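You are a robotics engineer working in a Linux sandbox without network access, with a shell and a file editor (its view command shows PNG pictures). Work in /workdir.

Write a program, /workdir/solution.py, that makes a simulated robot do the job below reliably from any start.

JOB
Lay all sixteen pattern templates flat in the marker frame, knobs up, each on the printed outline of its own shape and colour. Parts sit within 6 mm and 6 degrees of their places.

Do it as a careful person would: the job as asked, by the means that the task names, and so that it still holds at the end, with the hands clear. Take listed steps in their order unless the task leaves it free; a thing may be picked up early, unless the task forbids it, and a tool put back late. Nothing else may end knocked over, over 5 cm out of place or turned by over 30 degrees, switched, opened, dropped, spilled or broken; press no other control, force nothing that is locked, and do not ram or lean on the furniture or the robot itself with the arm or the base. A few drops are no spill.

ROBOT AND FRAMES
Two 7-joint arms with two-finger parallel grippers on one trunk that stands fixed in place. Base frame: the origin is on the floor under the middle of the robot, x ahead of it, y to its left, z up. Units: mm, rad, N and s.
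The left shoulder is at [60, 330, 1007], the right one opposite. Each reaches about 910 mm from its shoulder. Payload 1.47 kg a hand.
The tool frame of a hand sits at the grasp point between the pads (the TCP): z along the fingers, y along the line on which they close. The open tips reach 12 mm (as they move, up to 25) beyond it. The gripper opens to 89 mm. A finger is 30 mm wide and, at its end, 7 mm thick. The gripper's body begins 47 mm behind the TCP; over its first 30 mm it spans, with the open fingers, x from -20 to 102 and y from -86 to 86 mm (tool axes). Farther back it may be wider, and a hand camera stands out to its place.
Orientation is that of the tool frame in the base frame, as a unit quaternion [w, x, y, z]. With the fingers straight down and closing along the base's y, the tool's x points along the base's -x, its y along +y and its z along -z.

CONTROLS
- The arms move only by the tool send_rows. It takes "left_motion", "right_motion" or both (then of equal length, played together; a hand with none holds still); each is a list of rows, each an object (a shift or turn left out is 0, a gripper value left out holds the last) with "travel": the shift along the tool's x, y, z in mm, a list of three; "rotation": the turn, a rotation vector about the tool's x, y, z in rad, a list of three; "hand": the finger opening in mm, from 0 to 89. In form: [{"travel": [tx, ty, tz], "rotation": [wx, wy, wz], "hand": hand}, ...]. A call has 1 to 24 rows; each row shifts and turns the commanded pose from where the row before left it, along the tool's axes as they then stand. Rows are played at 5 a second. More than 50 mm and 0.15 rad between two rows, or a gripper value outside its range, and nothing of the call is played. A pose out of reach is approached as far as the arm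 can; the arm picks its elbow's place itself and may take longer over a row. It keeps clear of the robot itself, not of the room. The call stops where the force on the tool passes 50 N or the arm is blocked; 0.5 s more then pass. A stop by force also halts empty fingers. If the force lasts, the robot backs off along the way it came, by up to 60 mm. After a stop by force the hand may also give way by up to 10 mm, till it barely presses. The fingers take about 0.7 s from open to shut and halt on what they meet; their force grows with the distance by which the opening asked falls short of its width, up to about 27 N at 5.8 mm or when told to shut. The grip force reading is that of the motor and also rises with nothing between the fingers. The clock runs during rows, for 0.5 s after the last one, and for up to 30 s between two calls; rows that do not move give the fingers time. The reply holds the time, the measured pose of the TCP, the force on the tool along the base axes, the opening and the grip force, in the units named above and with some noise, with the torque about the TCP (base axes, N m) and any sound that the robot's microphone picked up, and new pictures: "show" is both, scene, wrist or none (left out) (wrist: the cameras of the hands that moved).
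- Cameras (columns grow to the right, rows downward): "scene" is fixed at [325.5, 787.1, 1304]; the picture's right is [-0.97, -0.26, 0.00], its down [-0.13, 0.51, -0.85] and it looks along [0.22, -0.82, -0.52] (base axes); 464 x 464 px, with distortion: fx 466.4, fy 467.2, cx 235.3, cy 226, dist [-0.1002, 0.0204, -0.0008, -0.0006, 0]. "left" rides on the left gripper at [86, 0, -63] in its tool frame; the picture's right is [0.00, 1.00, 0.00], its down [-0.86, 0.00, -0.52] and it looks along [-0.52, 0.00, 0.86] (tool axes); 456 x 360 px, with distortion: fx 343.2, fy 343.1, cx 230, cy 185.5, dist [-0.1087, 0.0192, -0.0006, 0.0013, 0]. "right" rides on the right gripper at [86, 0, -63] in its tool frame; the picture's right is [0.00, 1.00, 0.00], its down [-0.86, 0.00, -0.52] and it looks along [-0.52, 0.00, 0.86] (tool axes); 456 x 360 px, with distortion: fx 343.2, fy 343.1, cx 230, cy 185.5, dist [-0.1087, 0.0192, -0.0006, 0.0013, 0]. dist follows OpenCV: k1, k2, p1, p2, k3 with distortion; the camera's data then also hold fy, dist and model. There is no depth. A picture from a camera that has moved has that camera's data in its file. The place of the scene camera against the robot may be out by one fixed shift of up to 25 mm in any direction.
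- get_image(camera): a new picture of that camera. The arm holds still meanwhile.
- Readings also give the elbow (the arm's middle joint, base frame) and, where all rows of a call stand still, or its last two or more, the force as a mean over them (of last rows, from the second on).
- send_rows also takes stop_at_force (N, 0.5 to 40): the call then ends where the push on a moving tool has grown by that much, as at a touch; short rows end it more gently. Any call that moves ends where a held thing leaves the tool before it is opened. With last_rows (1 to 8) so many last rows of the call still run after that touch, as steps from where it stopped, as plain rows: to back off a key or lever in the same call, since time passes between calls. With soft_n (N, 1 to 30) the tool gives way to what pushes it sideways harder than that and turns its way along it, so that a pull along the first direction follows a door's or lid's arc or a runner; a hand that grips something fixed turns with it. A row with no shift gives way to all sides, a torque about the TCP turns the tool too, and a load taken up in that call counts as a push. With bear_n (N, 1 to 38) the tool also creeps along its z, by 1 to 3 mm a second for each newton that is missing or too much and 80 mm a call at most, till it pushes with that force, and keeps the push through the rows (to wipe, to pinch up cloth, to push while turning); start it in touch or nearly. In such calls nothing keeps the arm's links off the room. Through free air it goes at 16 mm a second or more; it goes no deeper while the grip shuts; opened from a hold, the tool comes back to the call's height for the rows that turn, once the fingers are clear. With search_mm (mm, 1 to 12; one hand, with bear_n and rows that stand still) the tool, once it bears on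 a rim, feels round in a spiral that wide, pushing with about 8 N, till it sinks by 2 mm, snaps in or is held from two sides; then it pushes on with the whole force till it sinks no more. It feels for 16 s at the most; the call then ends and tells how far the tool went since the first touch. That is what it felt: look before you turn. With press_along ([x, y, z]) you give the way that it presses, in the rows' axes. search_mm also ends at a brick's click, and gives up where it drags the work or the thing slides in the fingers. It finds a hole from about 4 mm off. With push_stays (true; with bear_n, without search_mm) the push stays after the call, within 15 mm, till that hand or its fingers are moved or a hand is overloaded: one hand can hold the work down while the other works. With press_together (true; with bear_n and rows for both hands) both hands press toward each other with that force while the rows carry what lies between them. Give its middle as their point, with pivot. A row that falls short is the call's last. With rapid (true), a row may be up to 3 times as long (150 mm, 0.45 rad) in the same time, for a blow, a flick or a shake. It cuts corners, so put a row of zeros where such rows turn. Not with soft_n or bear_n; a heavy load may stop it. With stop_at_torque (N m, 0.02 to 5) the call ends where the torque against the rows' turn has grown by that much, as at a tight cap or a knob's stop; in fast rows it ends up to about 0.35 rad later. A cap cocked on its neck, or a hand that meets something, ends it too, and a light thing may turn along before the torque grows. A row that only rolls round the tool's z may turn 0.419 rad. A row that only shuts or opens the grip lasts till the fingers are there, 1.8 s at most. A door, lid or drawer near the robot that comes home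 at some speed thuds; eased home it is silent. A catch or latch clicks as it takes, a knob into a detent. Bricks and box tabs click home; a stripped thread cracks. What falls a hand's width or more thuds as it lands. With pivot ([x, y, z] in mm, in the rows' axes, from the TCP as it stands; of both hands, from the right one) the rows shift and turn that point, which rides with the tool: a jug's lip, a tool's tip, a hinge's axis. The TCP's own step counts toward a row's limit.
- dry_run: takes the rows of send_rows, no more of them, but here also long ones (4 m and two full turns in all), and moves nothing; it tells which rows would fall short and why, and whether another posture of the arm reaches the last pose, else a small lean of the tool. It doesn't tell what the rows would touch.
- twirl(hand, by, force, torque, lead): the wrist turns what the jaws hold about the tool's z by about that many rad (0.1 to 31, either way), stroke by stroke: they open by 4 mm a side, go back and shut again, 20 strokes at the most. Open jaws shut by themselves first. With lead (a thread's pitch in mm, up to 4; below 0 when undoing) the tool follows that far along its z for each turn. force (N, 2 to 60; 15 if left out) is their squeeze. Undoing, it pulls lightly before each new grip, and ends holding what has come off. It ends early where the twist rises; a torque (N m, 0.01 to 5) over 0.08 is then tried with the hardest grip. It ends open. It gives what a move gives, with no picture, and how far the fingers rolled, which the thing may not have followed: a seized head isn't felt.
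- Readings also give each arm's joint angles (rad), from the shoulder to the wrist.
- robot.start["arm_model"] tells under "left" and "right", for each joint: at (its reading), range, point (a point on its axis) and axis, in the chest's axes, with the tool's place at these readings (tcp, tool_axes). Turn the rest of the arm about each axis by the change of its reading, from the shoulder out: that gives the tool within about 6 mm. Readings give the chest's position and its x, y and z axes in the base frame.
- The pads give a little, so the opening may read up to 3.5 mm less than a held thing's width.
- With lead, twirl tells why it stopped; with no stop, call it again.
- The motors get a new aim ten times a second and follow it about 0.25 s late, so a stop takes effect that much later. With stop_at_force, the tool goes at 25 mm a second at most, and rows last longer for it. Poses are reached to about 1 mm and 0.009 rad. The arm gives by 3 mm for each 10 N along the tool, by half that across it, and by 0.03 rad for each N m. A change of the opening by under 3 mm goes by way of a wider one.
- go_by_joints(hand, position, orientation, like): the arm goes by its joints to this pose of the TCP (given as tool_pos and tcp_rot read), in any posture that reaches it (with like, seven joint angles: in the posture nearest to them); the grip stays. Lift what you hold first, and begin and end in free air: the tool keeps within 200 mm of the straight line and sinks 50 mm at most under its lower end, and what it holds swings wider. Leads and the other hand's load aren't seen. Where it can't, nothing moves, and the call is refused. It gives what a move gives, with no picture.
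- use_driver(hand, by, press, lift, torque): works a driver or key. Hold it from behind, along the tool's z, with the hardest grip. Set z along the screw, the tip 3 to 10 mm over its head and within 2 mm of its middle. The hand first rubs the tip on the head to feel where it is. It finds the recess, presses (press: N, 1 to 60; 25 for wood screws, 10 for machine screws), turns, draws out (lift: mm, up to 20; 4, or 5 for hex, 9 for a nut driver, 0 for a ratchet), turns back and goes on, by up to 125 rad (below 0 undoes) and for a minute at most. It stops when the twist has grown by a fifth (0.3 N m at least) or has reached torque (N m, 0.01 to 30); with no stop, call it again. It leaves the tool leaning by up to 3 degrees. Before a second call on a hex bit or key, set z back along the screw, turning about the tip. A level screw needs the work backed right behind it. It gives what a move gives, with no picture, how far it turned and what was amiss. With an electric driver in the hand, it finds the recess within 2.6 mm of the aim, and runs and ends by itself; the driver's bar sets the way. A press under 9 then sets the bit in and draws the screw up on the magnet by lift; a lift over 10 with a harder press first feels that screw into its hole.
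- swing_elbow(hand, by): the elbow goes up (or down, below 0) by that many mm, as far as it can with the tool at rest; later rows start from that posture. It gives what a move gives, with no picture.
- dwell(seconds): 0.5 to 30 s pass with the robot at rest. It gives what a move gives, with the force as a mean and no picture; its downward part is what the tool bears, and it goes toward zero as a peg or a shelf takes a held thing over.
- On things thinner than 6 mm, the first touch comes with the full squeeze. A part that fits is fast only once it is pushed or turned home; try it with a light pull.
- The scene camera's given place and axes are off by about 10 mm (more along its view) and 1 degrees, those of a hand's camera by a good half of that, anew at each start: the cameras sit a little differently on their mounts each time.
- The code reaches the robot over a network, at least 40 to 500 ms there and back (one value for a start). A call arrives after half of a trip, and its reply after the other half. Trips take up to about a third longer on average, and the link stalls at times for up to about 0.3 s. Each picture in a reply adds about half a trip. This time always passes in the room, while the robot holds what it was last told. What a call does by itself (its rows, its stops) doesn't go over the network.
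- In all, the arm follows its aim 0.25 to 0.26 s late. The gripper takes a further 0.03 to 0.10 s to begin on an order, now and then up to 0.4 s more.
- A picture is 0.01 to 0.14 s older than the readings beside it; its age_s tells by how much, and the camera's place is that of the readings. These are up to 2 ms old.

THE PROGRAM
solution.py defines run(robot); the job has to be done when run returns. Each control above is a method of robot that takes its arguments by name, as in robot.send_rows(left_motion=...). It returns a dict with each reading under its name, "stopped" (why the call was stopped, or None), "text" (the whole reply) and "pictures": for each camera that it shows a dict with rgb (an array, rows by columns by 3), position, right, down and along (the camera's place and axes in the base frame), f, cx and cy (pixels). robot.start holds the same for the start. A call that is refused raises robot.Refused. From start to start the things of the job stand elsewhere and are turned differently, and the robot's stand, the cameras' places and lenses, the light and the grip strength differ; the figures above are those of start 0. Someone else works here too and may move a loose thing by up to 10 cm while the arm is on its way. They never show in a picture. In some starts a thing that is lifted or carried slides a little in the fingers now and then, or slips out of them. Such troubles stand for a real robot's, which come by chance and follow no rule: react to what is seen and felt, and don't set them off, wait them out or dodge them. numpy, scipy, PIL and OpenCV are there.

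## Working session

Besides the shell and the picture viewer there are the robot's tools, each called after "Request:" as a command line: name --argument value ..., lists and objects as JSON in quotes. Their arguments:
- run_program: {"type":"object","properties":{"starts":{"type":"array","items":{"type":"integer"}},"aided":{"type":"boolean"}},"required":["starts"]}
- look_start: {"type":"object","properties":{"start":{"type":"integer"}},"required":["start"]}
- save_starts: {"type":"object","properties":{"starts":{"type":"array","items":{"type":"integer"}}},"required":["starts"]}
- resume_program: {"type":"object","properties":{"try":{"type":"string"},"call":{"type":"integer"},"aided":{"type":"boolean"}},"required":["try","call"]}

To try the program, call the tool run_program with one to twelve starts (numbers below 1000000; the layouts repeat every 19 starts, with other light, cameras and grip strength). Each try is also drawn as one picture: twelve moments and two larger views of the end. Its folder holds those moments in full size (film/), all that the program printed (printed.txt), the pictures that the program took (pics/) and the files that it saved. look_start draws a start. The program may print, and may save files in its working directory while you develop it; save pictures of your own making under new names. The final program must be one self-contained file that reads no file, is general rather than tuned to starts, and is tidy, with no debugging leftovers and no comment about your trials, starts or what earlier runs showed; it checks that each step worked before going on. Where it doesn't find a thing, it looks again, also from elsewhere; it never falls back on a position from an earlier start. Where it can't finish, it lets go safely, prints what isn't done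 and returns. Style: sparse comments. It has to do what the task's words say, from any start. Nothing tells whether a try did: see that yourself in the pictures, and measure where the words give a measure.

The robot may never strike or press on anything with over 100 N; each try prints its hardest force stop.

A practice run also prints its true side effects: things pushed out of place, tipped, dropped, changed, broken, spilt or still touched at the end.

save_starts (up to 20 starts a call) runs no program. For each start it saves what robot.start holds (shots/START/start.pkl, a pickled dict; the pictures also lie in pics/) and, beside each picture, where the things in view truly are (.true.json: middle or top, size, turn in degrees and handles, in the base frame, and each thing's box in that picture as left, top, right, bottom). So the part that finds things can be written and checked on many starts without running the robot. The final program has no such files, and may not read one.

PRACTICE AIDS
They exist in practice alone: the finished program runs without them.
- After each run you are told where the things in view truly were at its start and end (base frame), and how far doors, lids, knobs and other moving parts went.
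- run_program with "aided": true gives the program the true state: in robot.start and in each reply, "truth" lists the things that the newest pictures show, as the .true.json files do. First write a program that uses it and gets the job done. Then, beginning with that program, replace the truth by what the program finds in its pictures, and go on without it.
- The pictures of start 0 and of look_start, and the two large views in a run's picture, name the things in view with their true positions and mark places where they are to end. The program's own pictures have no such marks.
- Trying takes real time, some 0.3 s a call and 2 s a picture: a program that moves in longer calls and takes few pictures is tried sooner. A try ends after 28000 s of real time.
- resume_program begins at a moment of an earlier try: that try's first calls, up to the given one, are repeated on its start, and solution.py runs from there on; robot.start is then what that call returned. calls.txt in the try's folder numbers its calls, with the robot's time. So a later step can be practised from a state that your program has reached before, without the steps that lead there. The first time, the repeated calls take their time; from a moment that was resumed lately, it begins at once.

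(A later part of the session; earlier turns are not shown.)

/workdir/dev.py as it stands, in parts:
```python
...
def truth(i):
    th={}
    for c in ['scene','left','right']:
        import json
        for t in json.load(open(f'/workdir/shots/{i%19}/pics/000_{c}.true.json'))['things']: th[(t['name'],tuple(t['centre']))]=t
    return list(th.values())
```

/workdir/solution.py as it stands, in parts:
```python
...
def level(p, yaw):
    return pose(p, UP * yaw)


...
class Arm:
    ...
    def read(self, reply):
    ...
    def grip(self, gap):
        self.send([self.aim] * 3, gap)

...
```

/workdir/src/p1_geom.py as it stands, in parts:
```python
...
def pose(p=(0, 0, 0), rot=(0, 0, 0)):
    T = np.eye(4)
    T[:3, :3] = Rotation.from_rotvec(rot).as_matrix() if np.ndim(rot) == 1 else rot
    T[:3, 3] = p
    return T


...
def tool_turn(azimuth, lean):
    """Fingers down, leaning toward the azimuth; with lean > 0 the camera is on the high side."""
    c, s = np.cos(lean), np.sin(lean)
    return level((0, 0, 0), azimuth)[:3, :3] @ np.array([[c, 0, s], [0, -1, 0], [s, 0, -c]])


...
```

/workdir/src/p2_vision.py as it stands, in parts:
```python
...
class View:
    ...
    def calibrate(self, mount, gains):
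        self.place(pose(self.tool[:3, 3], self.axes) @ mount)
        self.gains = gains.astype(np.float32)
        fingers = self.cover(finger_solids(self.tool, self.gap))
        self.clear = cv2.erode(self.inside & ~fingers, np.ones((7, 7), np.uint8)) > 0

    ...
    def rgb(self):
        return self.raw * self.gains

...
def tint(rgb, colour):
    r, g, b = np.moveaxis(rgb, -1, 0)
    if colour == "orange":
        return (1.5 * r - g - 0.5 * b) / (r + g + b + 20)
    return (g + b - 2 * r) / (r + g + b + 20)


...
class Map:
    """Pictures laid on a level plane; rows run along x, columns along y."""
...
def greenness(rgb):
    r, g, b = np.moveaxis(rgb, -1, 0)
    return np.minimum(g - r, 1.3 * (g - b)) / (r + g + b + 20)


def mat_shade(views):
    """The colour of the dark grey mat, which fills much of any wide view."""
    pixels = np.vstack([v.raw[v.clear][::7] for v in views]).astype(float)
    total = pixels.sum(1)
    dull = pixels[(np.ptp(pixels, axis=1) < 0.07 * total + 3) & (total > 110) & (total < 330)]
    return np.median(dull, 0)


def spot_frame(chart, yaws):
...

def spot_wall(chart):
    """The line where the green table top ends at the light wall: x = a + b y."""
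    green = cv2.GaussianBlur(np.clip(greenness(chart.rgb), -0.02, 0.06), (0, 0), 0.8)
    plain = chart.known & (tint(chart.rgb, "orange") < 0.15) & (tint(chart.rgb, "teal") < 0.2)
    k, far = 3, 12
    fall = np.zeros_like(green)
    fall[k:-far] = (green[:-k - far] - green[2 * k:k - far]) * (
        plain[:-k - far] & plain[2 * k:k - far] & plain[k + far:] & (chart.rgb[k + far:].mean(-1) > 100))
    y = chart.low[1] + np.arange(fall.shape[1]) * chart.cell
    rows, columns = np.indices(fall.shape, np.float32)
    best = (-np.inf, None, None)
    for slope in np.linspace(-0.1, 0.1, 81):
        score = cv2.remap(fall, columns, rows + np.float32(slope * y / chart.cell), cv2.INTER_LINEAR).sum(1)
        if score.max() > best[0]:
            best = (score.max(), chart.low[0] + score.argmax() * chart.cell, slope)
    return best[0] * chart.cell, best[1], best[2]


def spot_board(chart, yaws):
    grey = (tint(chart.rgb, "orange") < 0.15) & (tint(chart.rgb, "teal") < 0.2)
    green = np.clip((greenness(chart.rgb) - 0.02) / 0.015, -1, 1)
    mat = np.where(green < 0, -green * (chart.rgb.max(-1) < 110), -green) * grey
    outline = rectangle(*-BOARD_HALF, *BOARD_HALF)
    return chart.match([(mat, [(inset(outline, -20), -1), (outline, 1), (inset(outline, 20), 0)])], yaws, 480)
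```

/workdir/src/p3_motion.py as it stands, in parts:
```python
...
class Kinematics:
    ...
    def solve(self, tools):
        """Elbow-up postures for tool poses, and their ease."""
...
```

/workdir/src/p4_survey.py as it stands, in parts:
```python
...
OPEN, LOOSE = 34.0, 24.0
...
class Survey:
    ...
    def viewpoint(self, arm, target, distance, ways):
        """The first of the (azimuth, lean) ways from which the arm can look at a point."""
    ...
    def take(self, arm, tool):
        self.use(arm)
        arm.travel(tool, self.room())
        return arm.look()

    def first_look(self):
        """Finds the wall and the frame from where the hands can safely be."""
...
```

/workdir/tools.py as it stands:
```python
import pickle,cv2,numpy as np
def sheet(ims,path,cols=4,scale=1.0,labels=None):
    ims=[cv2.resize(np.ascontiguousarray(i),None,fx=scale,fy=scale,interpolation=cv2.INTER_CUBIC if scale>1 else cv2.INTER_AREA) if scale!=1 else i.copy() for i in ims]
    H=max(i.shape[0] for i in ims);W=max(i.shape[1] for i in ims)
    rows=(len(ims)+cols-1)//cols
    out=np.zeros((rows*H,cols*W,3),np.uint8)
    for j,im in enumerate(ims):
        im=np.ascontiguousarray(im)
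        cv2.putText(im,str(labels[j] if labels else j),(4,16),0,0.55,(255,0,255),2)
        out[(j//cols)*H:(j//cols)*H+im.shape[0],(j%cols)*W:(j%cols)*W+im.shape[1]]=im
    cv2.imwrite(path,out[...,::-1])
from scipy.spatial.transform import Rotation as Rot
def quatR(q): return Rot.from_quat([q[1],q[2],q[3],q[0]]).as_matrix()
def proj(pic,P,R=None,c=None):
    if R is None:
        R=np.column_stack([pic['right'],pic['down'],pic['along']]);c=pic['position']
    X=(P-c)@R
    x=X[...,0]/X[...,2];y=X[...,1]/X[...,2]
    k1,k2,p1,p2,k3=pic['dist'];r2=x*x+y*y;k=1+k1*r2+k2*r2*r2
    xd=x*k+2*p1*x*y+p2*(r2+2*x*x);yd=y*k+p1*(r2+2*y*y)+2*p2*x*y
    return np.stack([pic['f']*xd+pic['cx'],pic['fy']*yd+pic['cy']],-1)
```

```bash
cd /workdir; cat src/p3_motion.py; cat src/p4_survey.py; cat recorder.py; cat dev.py
```

```text
# ---------------------------------------------------------------- room for the hand

def block_points(xs, ys, zs):
    return np.stack(np.meshgrid(xs, ys, zs), -1).reshape(-1, 3).astype(float)


BODY_POINTS = np.vstack([
    block_points([-22, 0, 22], [-52, -26, 0, 26, 52], [-47]),
    block_points([-31, 31], [-52, 0, 52], [-90]),
    block_points([-61], [-24, 0, 24], [-88, -128]),
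    block_points([74], [-14, -5, 5, 14], [-74, -98]),
    block_points([84, 94], [-14, -5, 5, 14], [-58]),
    block_points([104], [-14, -5, 5, 14], [-66, -86]),
    raised(RING[::2] * 43, -160.0), raised(RING[::2] * 43, -290.0)])


def finger_points(gap):
    h = gap / 2
    one = np.vstack([block_points(np.linspace(-15, 15, 7), [h, h + 7], [FINGERTIP]),
                     block_points([-15, 15], [h, h + 7], [19]),
                     block_points([-15, -5, 5, 15], [h, h + 13], [13]),
                     block_points([-15, 15], [h + 13], [2]),
                     block_points([-15, 15], [h + 26], [-14]),
                     block_points([-12, 12], [h + 46], [-55])])
    return np.vstack([one, one * (1, -1, 1)])


class Room:
    """The wall, the table top and the things on it."""

    def __init__(self, wall, table, solids):
        self.wall, self.table, self.solids = wall, table, solids

    def to_wall(self, points):
        return self.wall[0] + self.wall[1] * points[..., 1] - points[..., 0]

    def clearance(self, poses, points):
        """For each pose, how far (30 at most) the points that ride on it stay off everything."""
        P = points @ poses[:, :3, :3].transpose(0, 2, 1) + poses[:, None, :3, 3]
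        d = np.minimum(np.minimum(self.to_wall(P), P[..., 2] - self.table), 30.0)
        low, high = P.min((0, 1)), P.max((0, 1))
        for solid in self.solids:
            if (solid.low - 30 < high).all() and (solid.high + 30 > low).all():
                near = ((P > solid.low - 30) & (P < solid.high + 30)).all(-1)
                d[near] = np.minimum(d[near], solid.distance(P[near]))
        return d.min(1)

    def slack(self, tools, gap):
        """Room left beyond the margins, which are narrow for the fingers."""
        tools = np.reshape(tools, (-1, 4, 4))
        return np.minimum(4 * (self.clearance(tools, finger_points(gap)) - 0.5),
                          self.clearance(tools, BODY_POINTS) - 4)


def between(A, B, step=40.0, turn=0.13):
    """Poses from A (left out) to B."""
    spin = rotvec(B[:3, :3] @ A[:3, :3].T)
    shift = B[:3, 3] - A[:3, 3]
    count = max(1, int(np.ceil(max(np.linalg.norm(shift) / step, np.linalg.norm(spin) / turn))))
    return [pose(A[:3, 3] + shift * t, pose(rot=spin * t)[:3, :3] @ A[:3, :3])
            for t in np.arange(1, count + 1) / count]


# ---------------------------------------------------------------- the arms

class Retry(Exception):
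    """A step did not work; the job looks again and plans anew."""


class Kinematics:
    def __init__(self, start, name):
        model = start["arm_model"][name]
        chest = pose(start["chest position"], Rotation.from_matrix(np.array(start["chest axes"]).T).as_matrix())
        self.at, self.range = np.array(model["at"]), np.array(model["range"])
        self.points = apply(chest, np.array(model["point"]))
        self.axes = unit(np.array(model["axis"]) @ chest[:3, :3].T)
        self.tool = chest @ pose(model["tcp"], Rotation.from_matrix(np.array(model["tool_axes"]).T).as_matrix())
        self.shoulder = self.points[0]

    def forward(self, q):
        """Tool poses and Jacobians for rows of joint angles."""
        R, t = np.tile(np.eye(3), (len(q), 1, 1)), np.zeros((len(q), 3))
        points, axes = [], []
        for point, axis, angle in zip(self.points, self.axes, (q - self.at).T):
            points.append(R @ point + t)
            axes.append(R @ axis)
            R = R @ Rotation.from_rotvec(angle[:, None] * axis).as_matrix()
            t = points[-1] - R @ point
        T = np.tile(np.eye(4), (len(q), 1, 1))
        T[:, :3, :3], T[:, :3, 3] = R @ self.tool[:3, :3], R @ self.tool[:3, 3] + t
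        points, axes = np.stack(points, 1), np.stack(axes, 1)
        return T, np.concatenate([np.cross(axes, T[:, None, :3, 3] - points) / 300, axes], 2)

    def track(self, q, tools, steps, free):
        for _ in range(steps):
            T, J = self.forward(q)
            error = np.hstack([(tools[:, :3, 3] - T[:, :3, 3]) / 300,
                               rotvec(tools[:, :3, :3] @ T[:, :3, :3].transpose(0, 2, 1))])
            J = J * np.array(free)[:, None]
            step = (J @ np.linalg.solve(J.transpose(0, 2, 1) @ J + 1e-3 * np.eye(6), error[..., None]))[..., 0]
            q = q + step / np.maximum(1, abs(step).max(1) / 0.4)[:, None]
        return q, np.linalg.norm(error, axis=1)

    def ease(self, q, error):
        """How far (rad) a posture is from a joint's end, a stretched arm or a straight wrist."""
        ends = np.minimum(q - self.range[:, 0], self.range[:, 1] - q).min(1)
        ease = np.minimum.reduce([ends - 0.1, q[:, 3] - 0.72, q[:, 5] - 0.2])
        return np.where(error < 0.005, ease, -1.0)

    def solve(self, tools):
        """Elbow-up postures for tool poses, and their ease."""
        tools = np.reshape(tools, (-1, 4, 4))
        wrist = tools[:, :3, 3] - 247 * tools[:, :3, 2] - self.shoulder
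        q = np.tile([0, 0.4, 0, 1.7, 0, 1.0, 0], (len(tools), 1))
        q[:, 0] = np.arctan2(wrist[:, 1], wrist[:, 0]) * np.sign(self.axes[0, 2])
        T, J = self.forward(q)
        x = tools[:, :3, 0]
        q[:, 6] = np.arctan2((np.cross(T[:, :3, 0], x) * J[:, 6, 3:]).sum(1), (T[:, :3, 0] * x).sum(1))
        q, error = self.track(q, tools, 11, [1, 1, 0, 1, 1, 1, 1])
        q[:, 6] = wrap(q[:, 6])
        return q, self.ease(q, error)

    def follow(self, q, path):
        """The least ease along a path, the joints moving as little as they can."""
        q, least = np.array([q]), 1.0
        for tool in path:
            q, error = self.track(q, tool[None], 4, np.ones(7))
            least = min(least, self.ease(q, error)[0])
            if least < -0.3:
                break
        return least


class Arm:
    def __init__(self, robot, name):
        self.robot, self.name = robot, name
        self.side = 1 if name == "left" else -1
        self.kinematics = Kinematics(robot.start, name)
        self.mount, self.gains = pose(CAMERA[:3, :3].T @ CAMERA[:3, 3]), np.ones(3)
        self.read(robot.start)
        self.aim = self.tool
        self.home = pose((300, 470 * self.side, 1000), tool_turn(0.5 * self.side, 0))

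    def read(self, reply):
        w, x, y, z = reply[self.name + "_tcp_rot"]
        self.tool = pose(reply[self.name + "_tool_pos"], Rotation.from_quat([x, y, z, w]).as_matrix())
        self.q = np.array(reply[self.name + "_joint angles"])
        self.gap = reply[self.name + "_finger_gap"]
        self.force = np.array(reply.get(self.name + "_mean force", reply[self.name + "_wrist_force"]))
        self.torque = np.array(reply[self.name + "_wrist_torque"])
        self.reply = reply

    def view(self):
        view = View(self.reply["pictures"][self.name], self.tool, self.gap)
        view.calibrate(self.mount, self.gains)
        return view

    def look(self):
        self.send([self.aim], show="wrist")
        return self.view()

    def rows(self, path):
        rows, last = [], self.aim
        for tool in path:
            step, last = inv(last) @ tool, tool
            rows.append({"travel": step[:3, 3].tolist(), "rotation": rotvec(step).tolist()})
        return rows

    def send(self, path, gap=None, **options):
        """Plays a path; tells whether it ran to its end."""
        for first in range(0, len(path), 24):
            part = path[first:first + 24]
            rows = self.rows(part)
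            if gap is not None:
                rows[0]["hand"] = float(gap)
            self.read(self.robot.send_rows(**{self.name + "_motion": rows}, **options))
            if any("out of reach" in key for key in self.reply):
                self.aim = self.tool
                raise Retry("the arm fell short")
            if self.reply["stopped"]:
                self.aim = self.tool
                return False
            self.aim = part[-1]
        return True

    def glide(self, path, gap=None):
        """Through free air, coming gently to rest."""
        last = between(([self.aim] + path)[-2], path[-1], 14.0, 0.06)
        if not self.send(path[:-1] + last + [path[-1]], gap):
            raise Retry(self.reply["stopped"])

    def move(self, *tools, step=40.0, gap=None):
        self.glide([T for A, B in zip((self.aim,) + tools, tools) for T in between(A, B, step)], gap)

    def feel(self, tool, force=3.0, step=4.0):
        """A slow move that ends at a touch; tells whether it arrived."""
        return self.send(between(self.aim, tool, step, 0.03) + [tool], stop_at_force=force)

    def trim(self, tool, within=0.45):
        """Takes out what the readings show to be left of a move."""
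        for _ in range(3):
            shift, spin = tool[:3, 3] - self.tool[:3, 3], rotvec(tool[:3, :3] @ self.tool[:3, :3].T)
            if np.linalg.norm(shift[:2]) < within and abs(shift[2]) < 2 * within and abs(spin).max() < 0.013 * within:
                break
            self.aim = self.tool
            self.move(tool)

    def grip(self, gap):
        self.send([self.aim] * 3, gap)

    def can_play(self, path):
        for_test = path[::max(1, -(-len(path) // 23))] + [path[-1]]
        reply = self.robot.dry_run(**{self.name + "_motion": self.rows(for_test[:24])})
        return "short" not in reply["text"]

    def swing(self, tool, q):
        x, y, z, w = Rotation.from_matrix(tool[:3, :3]).as_quat().tolist()
        try:
            self.read(self.robot.go_by_joints(hand=self.name, position=tool[:3, 3].tolist(),
                                              orientation=[w, x, y, z], like=q.tolist()))
        except self.robot.Refused:
            return False
        if self.reply["stopped"] or np.linalg.norm(self.tool[:3, 3] - tool[:3, 3]) > 8:
            self.aim = self.tool
            raise Retry("a swing of the arm ended early")
        self.aim = tool
        return True

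    def travel(self, tool, room, load=None):
        """To a pose in the elbow-up posture, drawing up and back from the wall as far as is needed."""
        points = np.vstack([BODY_POINTS, finger_points(self.gap)] + ([] if load is None else [load]))

        def drawn_back(T, height, distance):
            p = T[:3, 3]
            return shifted(T, (min(0, room.to_wall(p) - distance), 0, max(0, room.table + height - p[2])))

        for height, distance in ((120, 0), (140, 110), (160, 170), (200, 230), (260, 300)):
            start, end = drawn_back(self.aim, height, distance), drawn_back(tool, height, distance)
            q, ease = self.kinematics.solve(end)
            here, error = self.kinematics.track(self.q[None], start[None], 8, np.ones(7))
            sweep = self.kinematics.forward(here + (q - here) * np.linspace(0, 1, 25)[:, None])[0]
            if ease[0] < -0.25 or error[0] > 0.02 or room.clearance(sweep, points).min() < 30:
                continue
            if np.linalg.norm(start[:3, 3] - self.aim[:3, 3]) > 1:
                self.move(shifted(self.aim, UP * (start[2, 3] - self.aim[2, 3])), start)
            if self.swing(end, q[0]) or self.swing_by_stages(end, q[0], here[0]):
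                if np.linalg.norm(tool[:3, 3] - end[:3, 3]) > 1:
                    self.move(shifted(tool, UP * (end[2, 3] - tool[2, 3])), tool)
                return
        raise Retry("no free way for the arm")

    def swing_by_stages(self, tool, q, here):
        stages = here + (q - here) * np.array([[1 / 3], [2 / 3]])
        return all(self.swing(T, s) for T, s in zip([*self.kinematics.forward(stages)[0], tool], [*stages, q]))


# ---------------------------------------------------------------- the job

OPEN, LOOSE = 34.0, 24.0


def aimed(target, distance, azimuth, lean):
    """The tool pose whose camera looks at a point from that far."""
    R = tool_turn(np.radians(azimuth), np.radians(lean))
    return pose(target - R @ (CAMERA[:3, 2] * distance + CAMERA[:3, 3]), R)


def fit_frame(view, T, solids, spread, reaches):
    def measure(at, reach):
        return [PRINT.marks(view, at, solids + rim_solids(at), reach), rim_marks(view, at, solids, reach)]
    return Fit(T, measure, spread, reaches)


class Survey:
    def __init__(self, robot):
        self.robot = robot
        self.arms = [Arm(robot, "left"), Arm(robot, "right")]
        self.active = None
        self.wall, self.floor, self.frame, self.board = None, None, None, None
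        self.pieces = []

    def room(self, without=None):
        solids = [] if self.frame is None else rim_solids(self.frame) + [
            Solid(rectangle(*-FRAME_OUTER, *FRAME_OUTER), -FRAME_BASE, 0, self.frame)]
        if self.board is not None:
            solids.append(Solid(rectangle(*-BOARD_HALF, *BOARD_HALF), -BOARD_THICK, 0, self.board))
        solids += [s for piece in self.pieces if piece is not without for s in piece.solids()]
        return Room(self.wall, self.floor - FRAME_BASE - BOARD_THICK, solids)

    def use(self, arm):
        """Only one arm at a time is over the table."""
        for other in self.arms:
            if other is not arm and np.linalg.norm(other.aim[:3, 3] - other.home[:3, 3]) > 30:
                other.travel(other.home, self.room())
        self.active = arm

    def viewpoint(self, arm, target, distance, ways):
        """The first of the (azimuth, lean) ways from which the arm can look at a point."""
        toward = target - arm.kinematics.shoulder
        bearing = np.degrees(np.arctan2(toward[1], toward[0]))
        tools = np.array([aimed(target, distance, bearing + azimuth, lean) for azimuth, lean in ways])
        good = (arm.kinematics.solve(tools)[1] > -0.05) & (self.room().slack(tools, OPEN) > 20)
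        good &= (tools[:, 1, 3] * arm.side > -330) & (tools[:, 0, 3] > 230)
        return tools[good.argmax()] if good.any() else None

    def take(self, arm, tool):
        self.use(arm)
        arm.travel(tool, self.room())
        return arm.look()

    def first_look(self):
        """Finds the wall and the frame from where the hands can safely be."""
        self.floor = 760.0
        self.wall = (max(arm.tool[0, 3] for arm in self.arms) + 330, 0.0)
        views = {arm: [arm.view()] for arm in self.arms}
        for arm in self.arms:
            arm.grip(OPEN)
        for arm in self.arms[::-1]:
            tool = pose((470, 190 * arm.side - 40, 1070), tool_turn(np.radians(165 * arm.side), np.radians(-5)))
            arm.move(shifted(arm.aim, (0, 0, 0)))
            arm.travel(pose((440, 230 * arm.side - 40, 1040), tool_turn(0, np.radians(50))), self.room())
            views[arm].append(arm.look())
            arm.gains = 72 / mat_shade(views[arm])
            for view in views[arm]:
                view.calibrate(arm.mount, arm.gains)
        views = sum(views.values(), [])
        score, a, b = spot_wall(Map(views, 740, 2))
        self.wall = (a, b)
        score2, p, yaw = spot_frame(Map(views, self.floor, 5), np.radians(np.arange(-180, 180, 4)))
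        self.frame = level((*p, self.floor), yaw)
        print("first", score, self.wall, score2, p, np.degrees(yaw))

    def calibration_views(self):
        for arm in self.arms:
            target = self.frame[:3, 3] + (0, 30 * arm.side, 0)
            for ways in ([(0, 31), (0, 40), (30, 40)], [(80, 10), (120, 10), (60, 25)], [(-80, 10), (-120, 10), (-60, 25)],
                         [(150 * arm.side, -12), (150 * arm.side, -20), (-150 * arm.side, -20)],
                         [(150 * -arm.side, 25), (120 * -arm.side, 25), (0, 48), (90, 35)]):
                tool = self.viewpoint(arm, target, 250, ways)
                print(arm.name, ways, tool is not None)
                if tool is not None:
                    self.take(arm, tool)
            for x, y in ((-130, 250), (-130, 430), (-340, 430), (-340, 250)):
                target = np.array([self.wall[0] + x, -40 + y * arm.side, self.floor])
                tool = self.viewpoint(arm, target, 370, [(0, 35), (0, 42), (0, 25), (0, 50), (150, 5), (0, 10)])
                print(arm.name, target, tool is not None)
                if tool is not None:
                    self.take(arm, tool)
            path = between(arm.aim, shifted(arm.aim, (10, 0, 0)))
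            print(self.robot.dry_run(**{arm.name + "_motion": arm.rows(path)}))
            print(self.robot.dry_run(**{arm.name + "_motion": arm.rows([shifted(arm.aim, (900, 0, 0))])}))


def run(robot):
    job = Survey(robot)
    job.first_look()
    job.calibration_views()


import pickle as _pickle
_run = run
class _Rec:
    def __init__(s, robot):
        s._r = robot; s.log = []; s.start = robot.start; s.Refused = robot.Refused
    def __getattr__(s, k):
        f = getattr(s._r, k)
        def call(**kw):
            try: r = f(**kw)
            except s._r.Refused as e:
                print('REFUSED', k, e); raise
            s.log.append((k, kw, r))
            return r
        return call
def run(robot):
    global REC
    REC = rec = _Rec(robot)
    try: _run(rec)
    finally: _pickle.dump(dict(start=robot.start, log=rec.log), open('log.pkl', 'wb'))
import pickle,sys,time,glob
from tools import sheet,quatR
for f in sorted(glob.glob('/workdir/src/p*.py')): exec(compile(open(f).read(),f,'exec'))
np.set_printoptions(suppress=True,linewidth=170,precision=2)
def mkview(r,h):
    return View(r['pictures'][h],pose(r[h+'_tool_pos'],quatR(r[h+'_tcp_rot'])),r[h+'_finger_gap'])
def truth(i):
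    th={}
    for c in ['scene','left','right']:
        import json
        for t in json.load(open(f'/workdir/shots/{i%19}/pics/000_{c}.true.json'))['things']: th[(t['name'],tuple(t['centre']))]=t
    return list(th.values())
```

```bash
cd /workdir; cat tools.py; cat t1.py; cat runs/006_start8/printed.txt | cut -c1-400 | head -40; ls runs/006_start8 runs/006_start8/pics | head -60; cat runs/006_start8/calls.txt | cut -c1-200 | head -30
```

```text
import pickle,cv2,numpy as np
def sheet(ims,path,cols=4,scale=1.0,labels=None):
    ims=[cv2.resize(np.ascontiguousarray(i),None,fx=scale,fy=scale,interpolation=cv2.INTER_CUBIC if scale>1 else cv2.INTER_AREA) if scale!=1 else i.copy() for i in ims]
    H=max(i.shape[0] for i in ims);W=max(i.shape[1] for i in ims)
    rows=(len(ims)+cols-1)//cols
    out=np.zeros((rows*H,cols*W,3),np.uint8)
    for j,im in enumerate(ims):
        im=np.ascontiguousarray(im)
        cv2.putText(im,str(labels[j] if labels else j),(4,16),0,0.55,(255,0,255),2)
        out[(j//cols)*H:(j//cols)*H+im.shape[0],(j%cols)*W:(j%cols)*W+im.shape[1]]=im
    cv2.imwrite(path,out[...,::-1])
from scipy.spatial.transform import Rotation as Rot
def quatR(q): return Rot.from_quat([q[1],q[2],q[3],q[0]]).as_matrix()
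def proj(pic,P,R=None,c=None):
    if R is None:
        R=np.column_stack([pic['right'],pic['down'],pic['along']]);c=pic['position']
    X=(P-c)@R
    x=X[...,0]/X[...,2];y=X[...,1]/X[...,2]
    k1,k2,p1,p2,k3=pic['dist'];r2=x*x+y*y;k=1+k1*r2+k2*r2*r2
    xd=x*k+2*p1*x*y+p2*(r2+2*x*x);yd=y*k+p1*(r2+2*y*y)+2*p2*x*y
    return np.stack([pic['f']*xd+pic['cx'],pic['fy']*yd+pic['cy']],-1)
from dev import *
for i in range(19):
    st=pickle.load(open(f'shots/{i}/start.pkl','rb'))
    vs=[mkview(st,h) for h in('left','right')];sh=[]
    for v in vs:
        s=mat_shade([v]);sh.append(s);v.gains=(72/s).astype(np.float32)
    t=time.time()
    f=spot_frame(Map(vs,760,5),np.radians(np.arange(-180,180,4)))
    w=spot_wall(Map(vs,740,2))
    tr=truth(i)[0]
    print(i,sh,round(f[0]),f[1]-tr['centre'][:2],round(np.degrees(wrap(f[2]-np.radians(tr['yaw'])))),np.round(w,3),round(time.time()-t,1))
first 7.2356763 (np.float64(518.0), np.float64(0.04000000000000001)) 96127.805 [680. -75.] -92.0
left [(0, 31), (0, 40), (30, 40)] False
left [(80, 10), (120, 10), (60, 25)] False
left [(-80, 10), (-120, 10), (-60, 25)] False
left [(150, -12), (150, -20), (-150, -20)] False
left [(-150, 25), (-120, 25), (0, 48), (90, 35)] False
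left [388. 210. 760.] True
left [388. 390. 760.] True
left [178. 390. 760.] True
left [178. 210. 760.] False
{'stopped': None, 'text': 'every row is in reach', 'every row is in reach': '', 'pictures': {}}
{'stopped': None, 'text': 'left hand would fall short: row 1 (row 1: the arm is stretched; short by 363.0 mm and 0.0 rad; no clear posture reaches the last pose from here)', 'left hand would fall short': 'row 1 (row 1: the arm is stretched; short by 363.0 mm and 0.0 rad; no clear posture reaches the last pose from here)', 'pictures': {}}
right [(0, 31), (0, 40), (30, 40)] False
right [(80, 10), (120, 10), (60, 25)] False
right [(-80, 10), (-120, 10), (-60, 25)] False
right [(-150, -12), (-150, -20), (150, -20)] False
right [(150, 25), (120, 25), (0, 48), (90, 35)] False
right [ 388. -290.  760.] True
right [ 388. -470.  760.] True
right [ 178. -470.  760.] False
right [ 178. -290.  760.] True
{'stopped': None, 'text': 'every row is in reach', 'every row is in reach': '', 'pictures': {}}
{'stopped': None, 'text': 'right hand would fall short: row 1 (row 1: the arm is stretched; short by 362.0 mm and 0.0 rad; no clear posture reaches the last pose from here)', 'right hand would fall short': 'row 1 (row 1: the arm is stretched; short by 362.0 mm and 0.0 rad; no clear posture reaches the last pose from here)', 'pictures': {}}
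runs/006_start8:
calls.txt
film
film.png
log.pkl
pics
printed.txt
solution.py

runs/006_start8/pics:
000_left.json
000_left.png
000_right.json
000_right.png
000_scene.json
000_scene.png
006_right.json
006_right.png
010_left.json
010_left.png
015_left.json
015_left.png
018_left.json
018_left.png
020_left.json
020_left.png
026_right.json
026_right.png
028_right.json
028_right.png
031_right.json
031_right.png
1 1.8 s send_rows
2 3.6 s send_rows
3 4.9 s send_rows
4 8.4 s go_by_joints
5 9.5 s send_rows
6 10.9 s send_rows
7 16.1 s go_by_joints
8 17.1 s send_rows
9 19.8 s send_rows
10 21.9 s go_by_joints
11 24.2 s go_by_joints
12 25.3 s send_rows
13 27.2 s go_by_joints
14 28.3 s send_rows
15 30.2 s go_by_joints
16 31.2 s send_rows
17 31.8 s dry_run
18 32.1 s dry_run
19 34.6 s go_by_joints
20 36.4 s go_by_joints
21 37.6 s send_rows
22 39.4 s go_by_joints
23 40.5 s send_rows
24 42.6 s go_by_joints
25 43.7 s send_rows
26 44.2 s dry_run
27 44.6 s dry_run
```

```bash
cd /workdir; python -c "
from dev import *
import json
for i in range(19):
    t=truth(i)
    print(i,[(x['name'],x['centre'],x.get('size'),x.get('turn')) for x in t if 'frame' in x['name'] or 'board' in x['name'] or 'mat' in x['name']])
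print(json.dumps(truth(0),indent=0)[:1500])
"
```

```text
0 [('marker frame', [604.0, -65.0, 758.0], [325.0, 235.0, 13.0], None)]
1 [('marker frame', [504.0, -22.0, 758.0], [325.0, 235.0, 13.0], None)]
2 [('marker frame', [614.0, -154.0, 758.0], [325.0, 235.0, 13.0], None)]
3 [('marker frame', [511.0, -5.0, 758.0], [325.0, 235.0, 13.0], None)]
4 [('marker frame', [615.0, -32.0, 758.0], [325.0, 235.0, 13.0], None)]
5 [('marker frame', [660.0, -125.0, 758.0], [325.0, 235.0, 13.0], None)]
6 [('marker frame', [560.0, 0.0, 758.0], [325.0, 235.0, 13.0], None)]
7 [('marker frame', [664.0, 12.0, 758.0], [325.0, 235.0, 13.0], None)]
8 [('marker frame', [678.0, -73.0, 758.0], [325.0, 235.0, 13.0], None)]
9 [('marker frame', [499.0, 18.0, 758.0], [325.0, 235.0, 13.0], None)]
10 [('marker frame', [553.0, -25.0, 758.0], [325.0, 235.0, 13.0], None)]
11 [('marker frame', [506.0, -12.0, 758.0], [325.0, 235.0, 13.0], None)]
12 [('marker frame', [504.0, -9.0, 758.0], [325.0, 235.0, 13.0], None)]
13 [('marker frame', [501.0, -9.0, 758.0], [325.0, 235.0, 13.0], None)]
14 [('marker frame', [603.0, 1.0, 758.0], [325.0, 235.0, 13.0], None)]
15 [('marker frame', [567.0, -36.0, 758.0], [325.0, 235.0, 13.0], None)]
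16 [('marker frame', [515.0, -4.0, 758.0], [325.0, 235.0, 13.0], None)]
17 [('marker frame', [508.0, -17.0, 758.0], [325.0, 235.0, 13.0], None)]
18 [('marker frame', [661.0, -69.0, 758.0], [325.0, 235.0, 13.0], None)]
[
{
"name": "marker frame",
"centre": [
604.0,
-65.0,
758.0
],
"size": [
325.0,
235.0,
13.0
],
"yaw": -91.0,
"tilt": 0,
"foot_top_z": [
752.0,
765.0
],
"box": [
254,
158,
474,
297
]
},
{
"name": "orange back template",
"centre": [
728.0,
298.0,
763.0
],
"size": [
109.0,
89.0,
23.0
],
"yaw": -1.0,
"tilt": 0,
"foot_top_z": [
752.0,
775.0
]
},
{
"name": "orange front template",
"centre": [
646.0,
-453.0,
763.0
],
"size": [
109.0,
59.0,
23.0
],
"yaw": 86.0,
"tilt": 0,
"foot_top_z": [
752.0,
775.0
],
"box": [
68,
239,
144,
274
]
},
{
"name": "orange zip facing template",
"centre": [
505.0,
-495.0,
763.0
],
"size": [
109.0,
29.0,
23.0
],
"yaw": 176.0,
"tilt": 0,
"foot_top_z": [
752.0,
775.0
],
"box": [
36,
136,
74,
212
]
},
{
"name": "orange band template",
"centre": [
436.0,
36.0,
759.0
],
"size": [
109.0,
29.0,
23.0
],
"yaw": -85.0,
"tilt": 27,
"foot_top_z": [
739.0,
778.0
],
"box": [
432,
114,
474,
143
]
},
{
"name": "teal zip facing template",
"centre": [
468.0,
333.0,
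763.0
],
"size": [
89.0,
25.0,
23.0
],
"yaw": -173.0,
"tilt": 0,
"foot_top_z": [
752.0,
775.0
]
},
{
"name": "teal back template",
"centre": [
759.0,
-493.0,
763.0
],
"size": [
89.0,
71.0,
23.0
],
"yaw": -179.0,
"tilt": 0,
"foot_top_z": [
752.0,
775.0
],
"box": [
113,
291,
122,
318
]
},
{
"name": "teal front template",
"centre": [
812.0,
2.0,
757.0
],
"size": [
89.0,
47.0,
23.0
],
"yaw": -93.0,
"tilt": 16,
"foot_top_z": [
740.0,
775.0
],
"box": [
352,
313,
370,
327
]
},
{
"name": "teal flap template",
"centre": [
```

```bash
cd /workdir; python -c "
from dev import *
L=pickle.load(open('runs/006_start8/log.pkl','rb'))
ims=[L['start']['pictures'][h]['rgb'] for h in ('scene','left','right')]
for k,kw,r in L['log']:
    for h,p in r['pictures'].items(): ims.append(p['rgb'])
sheet(ims[:9],'v/a.png',3)
"
```

```text
(no output)
```

View /workdir/v/a.png

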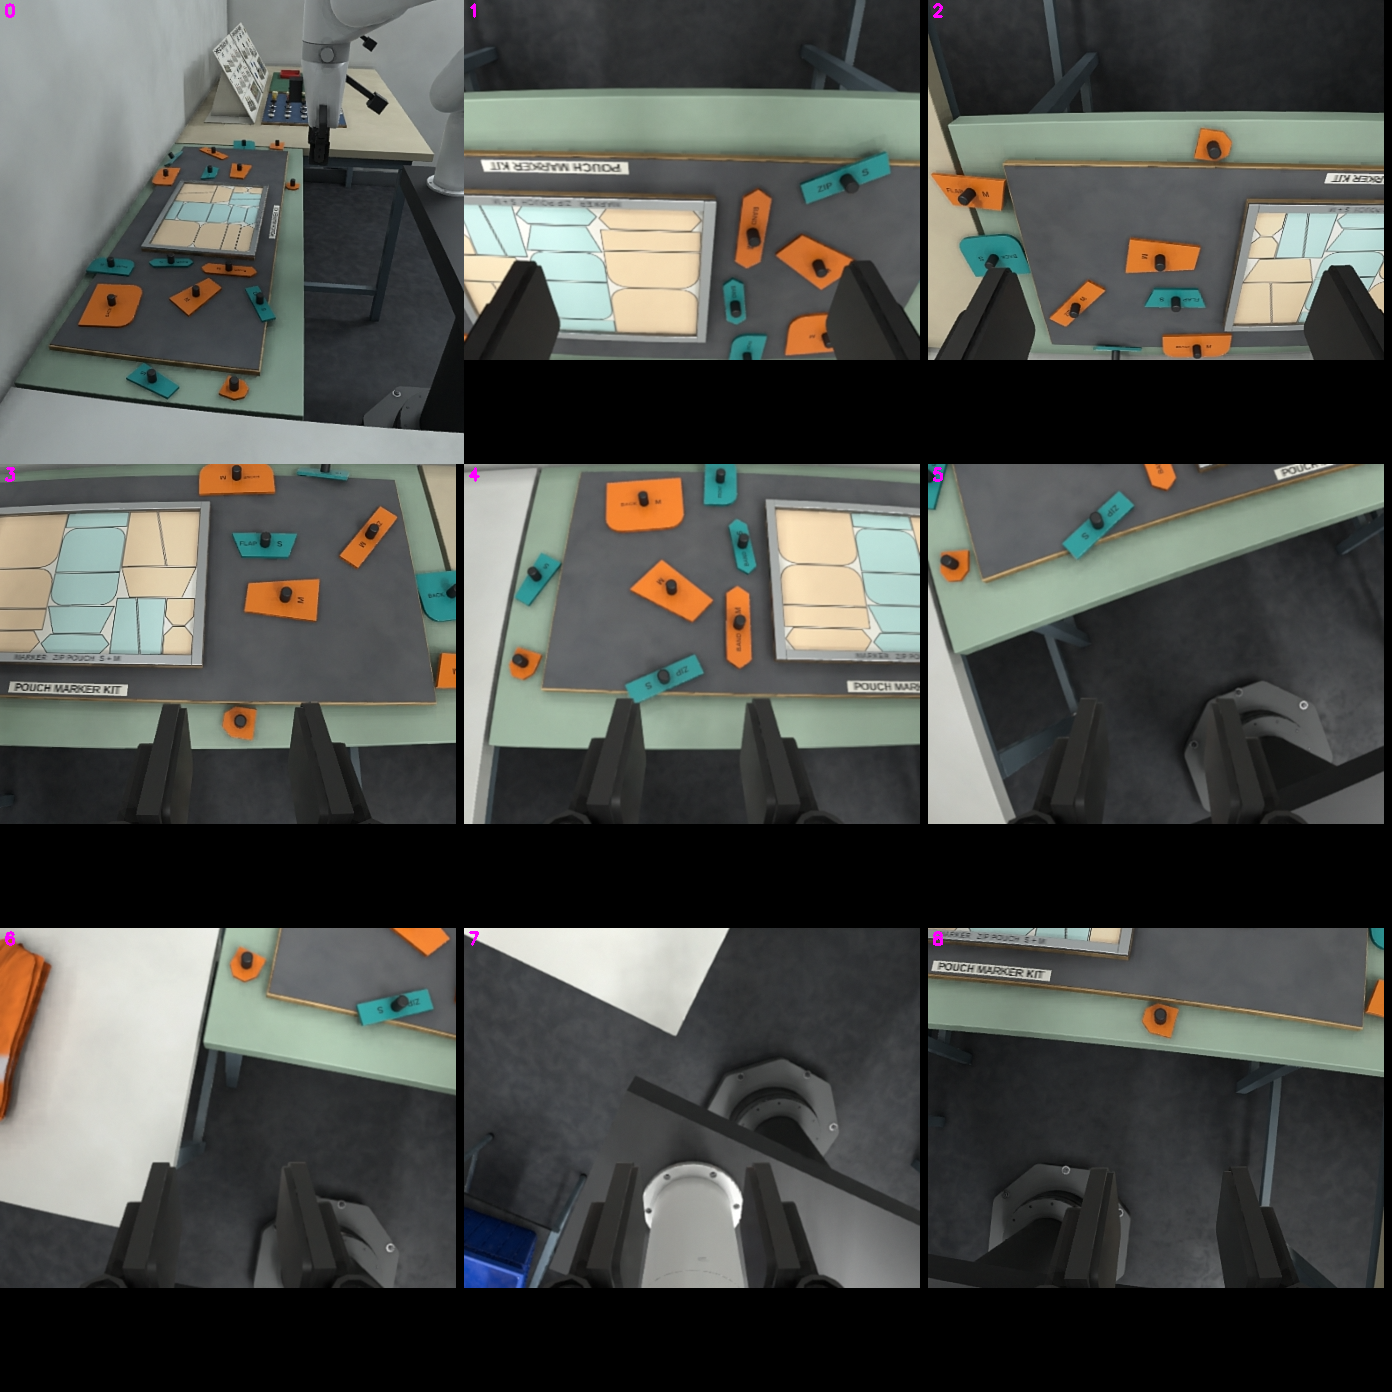

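```bash
cd /workdir; python - <<'E'
from dev import *
st=pickle.load(open('shots/8/start.pkl','rb'))
for name,side in(('left',1),('right',-1)):
    K=Kinematics(st,name)
    for x,z,l,az in((440,1040,50,0),(440,1040,60,0),(480,1040,60,0),(500,1020,60,0),(520,1000,62,0),(480,1040,58,20*side),(480,1040,58,-20*side)):
        T=pose((x,230*side-40,z),tool_turn(np.radians(az),np.radians(l)))
        q,e=K.solve(T); print(name,x,z,l,az,q[0],e)
for i in range(19):
    st=pickle.load(open(f'shots/{i}/start.pkl','rb'))
    print(i,st['left_tool_pos'],st['right_tool_pos'],st['chest position'],truth(i)[0]['centre'])
E
```

```text
left 440 1040 50 0 [ 0.4  -0.73  0.    2.78 -0.88  0.4   1.11] [0.2]
left 440 1040 60 0 [ 0.37 -0.74  0.    2.81 -1.39  0.32  1.57] [0.12]
left 480 1040 60 0 [ 0.3  -0.56  0.    2.68 -1.56  0.26  1.71] [0.06]
left 500 1020 60 0 [ 0.28 -0.44  0.    2.61 -1.78  0.25  1.93] [0.05]
left 520 1000 62 0 [ 0.29 -0.33  0.    2.55 -2.06  0.29  2.22] [0.09]
left 480 1040 58 20 [ 0.59 -0.47  0.    2.57 -1.28  0.8   1.8 ] [0.49]
left 480 1040 58 -20 [ 0.48 -0.55  0.    2.85  0.59 -0.2  -0.51] [-0.4]
right 440 1040 50 0 [ 0.14 -0.87  0.    2.92 -0.45  0.25  0.53] [0.05]
right 440 1040 60 0 [-0.03 -0.86  0.    2.97 -1.03 -0.03  1.01] [-0.23]
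right 480 1040 60 0 [-0.06 -0.6   0.    2.67 -1.86 -0.06  1.83] [-0.26]
right 500 1020 60 0 [ 0.01 -0.46  0.    2.56 -2.28  0.01  2.28] [-0.19]
right 520 1000 62 0 [ 0.08 -0.36  0.    2.52 -2.56  0.12  2.6 ] [-0.08]
right 480 1040 58 -20 [ 0.29 -0.62  0.    2.7  -1.32  0.55  1.65] [0.35]
right 480 1040 58 20 [ 0.29 -0.64  0.    2.76  1.38  0.05 -1.41] [-0.15]
0 [459.9, 52.3, 1015.9] [382.9, -260.2, 1067.2] [-0.1, -0.0, 1007.0] [604.0, -65.0, 758.0]
1 [449.7, 109.5, 1002.4] [461.6, -315.7, 1007.4] [0.0, -0.0, 1007.0] [504.0, -22.0, 758.0]
2 [462.9, -5.5, 1039.9] [486.7, -429.9, 1042.3] [-0.0, -0.1, 1007.1] [614.0, -154.0, 758.0]
3 [368.8, 131.5, 1086.4] [394.9, -241.8, 1097.0] [-0.2, -0.0, 1007.1] [511.0, -5.0, 758.0]
4 [373.0, 119.3, 1069.0] [474.4, -351.2, 1017.2] [-0.1, -0.0, 1007.0] [615.0, -32.0, 758.0]
5 [390.5, 30.4, 1097.7] [483.7, -436.0, 1077.2] [-0.1, 0.1, 1007.1] [660.0, -125.0, 758.0]
6 [442.4, 136.3, 1019.7] [443.5, -260.8, 994.0] [0.1, 0.0, 1006.9] [560.0, 0.0, 758.0]
7 [366.6, 137.4, 1089.7] [437.9, -247.5, 1077.1] [-0.1, -0.1, 1007.2] [664.0, 12.0, 758.0]
8 [457.8, 68.5, 986.9] [420.0, -329.7, 1022.7] [0.1, -0.0, 1007.1] [678.0, -73.0, 758.0]
9 [512.2, 81.7, 1043.1] [410.5, -213.7, 1039.9] [-0.1, -0.1, 1007.3] [499.0, 18.0, 758.0]
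10 [515.2, 91.7, 1015.8] [389.6, -250.0, 1096.7] [-0.1, 0.1, 1007.1] [553.0, -25.0, 758.0]
11 [380.7, 91.8, 1064.4] [371.5, -276.1, 1096.7] [0.1, -0.1, 1007.0] [506.0, -12.0, 758.0]
12 [459.6, 52.9, 991.7] [513.8, -327.6, 991.1] [-0.0, 0.1, 1006.8] [504.0, -9.0, 758.0]
13 [486.4, 89.5, 1006.6] [407.6, -219.2, 1033.9] [0.1, 0.0, 1006.9] [501.0, -9.0, 758.0]
14 [439.3, 145.4, 1056.5] [407.5, -219.4, 1029.8] [-0.0, 0.1, 1007.0] [603.0, 1.0, 758.0]
15 [447.5, 117.6, 1048.3] [457.3, -393.2, 1001.9] [-0.0, -0.0, 1006.9] [567.0, -36.0, 758.0]
16 [434.2, 160.5, 1002.0] [418.8, -197.0, 1066.4] [0.1, -0.0, 1007.0] [515.0, -4.0, 758.0]
17 [447.9, 116.1, 1006.6] [383.7, -258.8, 1055.1] [0.0, -0.1, 1007.1] [508.0, -17.0, 758.0]
18 [455.2, 83.5, 1028.3] [360.6, -290.2, 1097.5] [-0.1, -0.0, 1006.8] [661.0, -69.0, 758.0]
```

```bash
cd /workdir; python - <<'E'
import re
s=open('src/p2_vision.py').read()
a=s.index('def spot_wall'); b=s.index('def spot_board')
s=s[:a]+'''def spot_wall(chart, beyond):
    """The line where the green table top ends at the light wall: x = a + b y."""
    green = cv2.GaussianBlur(np.clip(greenness(chart.rgb), -0.02, 0.06), (0, 0), 0.8)
    plain = chart.known & (tint(chart.rgb, "orange") < 0.15) & (tint(chart.rgb, "teal") < 0.2)
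    light = plain & (chart.rgb.mean(-1) > 90) & (green < 0.02)
    behind = np.roll(light, -12, 0) & np.roll(light, -22, 0)
    fall = (np.roll(green, 3, 0) - np.roll(green, -3, 0)) * (np.roll(plain, 3, 0) & np.roll(plain, -3, 0) & behind)
    fall[:int((beyond - chart.low[0]) / chart.cell)] = 0
    y = chart.low[1] + np.arange(fall.shape[1]) * chart.cell
    rows, columns = np.indices(fall.shape, np.float32)
    best = (-np.inf, None, None)
    for slope in np.linspace(-0.1, 0.1, 81):
        score = cv2.remap(fall, columns, rows + np.float32(slope * y / chart.cell), cv2.INTER_LINEAR).sum(1)
        if score.max() > best[0]:
            best = (score.max(), chart.low[0] + score.argmax() * chart.cell, slope)
    return best[0] * chart.cell, best[1], best[2]


'''+s[b:]
open('src/p2_vision.py','w').write(s)
s=open('src/p4_survey.py').read()
a=s.index('    def first_look')
s=s[:a]+'''    def first_look(self):
        """Finds the wall and the frame from where the hands can safely be."""
        self.floor = 760.0
        self.wall = (max(arm.tool[0, 3] for arm in self.arms) + 180, 0.0)
        views = {arm: [arm.view()] for arm in self.arms}
        for arm in self.arms:
            arm.grip(OPEN)
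        for arm in self.arms[::-1]:
            tool = pose((450, 150 * arm.side - 30, 1040), tool_turn(0.25 * arm.side, np.radians(60)))
            views[arm].append(self.take(arm, tool))
            arm.gains = 72 / mat_shade(views[arm])
            for view in views[arm]:
                view.calibrate(arm.mount, arm.gains)
        views = sum(views.values(), [])
        score2, p, yaw = spot_frame(Map(views, self.floor, 5), np.radians(np.arange(-180, 180, 4)))
        self.frame = level((*p, self.floor), yaw)
        score, a, b = spot_wall(Map(views, 740, 2), p[0] + 110)
        self.wall = (a, b)
        print("first", round(score), np.round(self.wall, 3), round(score2), p, np.degrees(yaw).round())

    def calibration_views(self):
        for arm in self.arms:
            target = self.frame[:3, 3] + (0, 30 * arm.side, 0)
            missed = []
            for n, ways in enumerate(([(0, 31), (0, 40), (30, 40), (-30, 40), (0, 20)], [(80, 10), (120, 10), (60, 25), (50, 40)], [(-80, 10), (-120, 10), (-60, 25), (-50, 40)],
                         [(150 * arm.side, -12), (150 * arm.side, -20), (-150 * arm.side, -20)],
                         [(150 * -arm.side, 25), (120 * -arm.side, 25), (0, 48), (90, 35)])):
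                tool = self.viewpoint(arm, target, 250, ways)
                if tool is not None:
                    self.take(arm, tool)
                else:
                    missed.append(n)
            for x, y in ((-130, 90), (-130, 270), (-130, 450), (-340, 450), (-340, 270), (-340, 90)):
                target = np.array([self.wall[0] + x, self.frame[1, 3] + y * arm.side, self.floor])
                tool = self.viewpoint(arm, target, 350, [(0, 35), (0, 42), (0, 25), (30, 35), (-30, 35), (0, 50), (150, 5), (0, 10)])
                if tool is not None:
                    self.take(arm, tool)
                else:
                    missed.append((x, y))
            print(arm.name, missed)


def run(robot):
    job = Survey(robot)
    job.first_look()
    job.calibration_views()
'''
open('src/p4_survey.py','w').write(s)
E
cat src/p*.py recorder.py > solution.py; python -c "import solution"
```

```text
(no output)
```

Request:
run_program --starts '[8,12]'

```text
start 8: the program ran to its end; ended at 111 s after 51 calls; force stops 0; side effects: none; picture: runs/007_start8/film.png
truly, at the start (base frame, mm): marker frame middle [678.0, -73.0, 758.0], turned -91.0 degrees; orange back template middle [798.0, 259.0, 763.0], turned -85.0 degrees; orange front template middle [844.0, -276.0, 763.0], turned 91.0 degrees; orange zip facing template middle [740.0, -456.0, 763.0], turned 140.0 degrees; orange band template middle [610.0, 134.0, 763.0], turned -1.0 degrees; teal zip facing template middle [543.0, 223.0, 763.0], turned 115.0 degrees; teal back template middle [656.0, -561.0, 751.0], turned -83.0 degrees; teal front template middle [841.0, 149.0, 763.0], turned -2.0 degrees; teal flap template middle [724.0, -312.0, 763.0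], turned -91.0 degrees; teal band template middle [726.0, 123.0, 763.0], turned 8.0 degrees; orange gusset template middle [652.0, 217.0, 763.0], turned 138.0 degrees; orange gusset template middle [650.0, -331.0, 763.0], turned -9.0 degrees; orange flap template middle [549.0, -559.0, 757.0], turned 88.0 degrees; teal gusset template middle [863.0, -407.0, 759.0], turned -23.0 degrees; teal gusset template middle [685.0, 405.0, 751.0], turned 60.0 degrees; orange tab template middle [564.0, 400.0, 751.0], turned -107.0 degrees
truly, at the end (base frame, mm): marker frame middle [678.0, -73.0, 758.0], turned -91.0 degrees; orange back template middle [798.0, 259.0, 763.0], turned -85.0 degrees; orange front template middle [844.0, -276.0, 763.0], turned 91.0 degrees; orange zip facing template middle [740.0, -456.0, 763.0], turned 140.0 degrees; orange band template middle [610.0, 134.0, 763.0], turned -1.0 degrees; teal zip facing template middle [543.0, 223.0, 763.0], turned 115.0 degrees; teal back template middle [656.0, -561.0, 751.0], turned -83.0 degrees; teal front template middle [841.0, 149.0, 763.0], turned -2.0 degrees; teal flap template middle [724.0, -312.0, 763.0], turned -91.0 degrees; teal band template middle [726.0, 123.0, 763.0], turned 8.0 degrees; orange gusset template middle [652.0, 217.0, 763.0], turned 138.0 degrees; orange gusset template middle [650.0, -331.0, 763.0], turned -9.0 degrees; orange flap template middle [549.0, -559.0, 757.0], turned 88.0 degrees; teal gusset template middle [863.0, -407.0, 759.0], turned -23.0 degrees; teal gusset template middle [685.0, 405.0, 751.0], turned 60.0 degrees; orange tab template middle [564.0, 400.0, 751.0], turned -107.0 degrees
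first 27 [ 8.98e+02 -8.00e-03] 97246 [680. -75.] -92.0
left [4]
right []

start 12: the program ran to its end; ended at 103 s after 53 calls; force stops 0; side effects: none; picture: runs/007_start12/film.png
truly, at the start (base frame, mm): marker frame middle [504.0, -9.0, 758.0], turned -91.0 degrees; orange back template middle [626.0, 354.0, 763.0], turned -1.0 degrees; orange front template middle [675.0, -281.0, 763.0], turned -162.0 degrees; orange zip facing template middle [434.0, -505.0, 751.0], turned -111.0 degrees; orange band template middle [417.0, 233.0, 763.0], turned -86.0 degrees; teal zip facing template middle [383.0, 409.0, 763.0], turned -93.0 degrees; teal back template middle [668.0, -388.0, 763.0], turned 158.0 degrees; teal front template middle [647.0, 234.0, 763.0], turned -91.0 degrees; teal flap template middle [552.0, -248.0, 763.0], turned -91.0 degrees; teal band template middle [674.0, -19.0, 763.0], turned 128.0 degrees; orange gusset template middle [495.0, 273.0, 763.0], turned -91.0 degrees; orange gusset template middle [474.0, -244.0, 763.0], turned -1.0 degrees; orange flap template middle [397.0, -251.0, 763.0], turned 91.0 degrees; teal gusset template middle [391.0, -399.0, 763.0], turned 65.0 degrees; teal gusset template middle [466.0, 437.0, 762.0], turned -65.0 degrees; orange tab template middle [596.0, 454.0, 756.0], turned 133.0 degrees
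truly, at the end (base frame, mm): marker frame middle [504.0, -9.0, 758.0], turned -91.0 degrees; orange back template middle [626.0, 354.0, 763.0], turned -1.0 degrees; orange front template middle [675.0, -281.0, 763.0], turned -162.0 degrees; orange zip facing template middle [434.0, -505.0, 751.0], turned -111.0 degrees; orange band template middle [417.0, 233.0, 763.0], turned -86.0 degrees; teal zip facing template middle [383.0, 409.0, 763.0], turned -93.0 degrees; teal back template middle [668.0, -388.0, 763.0], turned 158.0 degrees; teal front template middle [647.0, 234.0, 763.0], turned -91.0 degrees; teal flap template middle [552.0, -248.0, 763.0], turned -91.0 degrees; teal band template middle [674.0, -19.0, 763.0], turned 128.0 degrees; orange gusset template middle [495.0, 273.0, 763.0], turned -91.0 degrees; orange gusset template middle [474.0, -244.0, 763.0], turned -1.0 degrees; orange flap template middle [397.0, -251.0, 763.0], turned 91.0 degrees; teal gusset template middle [391.0, -399.0, 763.0], turned 65.0 degrees; teal gusset template middle [466.0, 437.0, 762.0], turned -65.0 degrees; orange tab template middle [596.0, 454.0, 756.0], turned 133.0 degrees
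first 33 [746.   0.] 88861 [505.  -5.] -92.0
left []
right []
```

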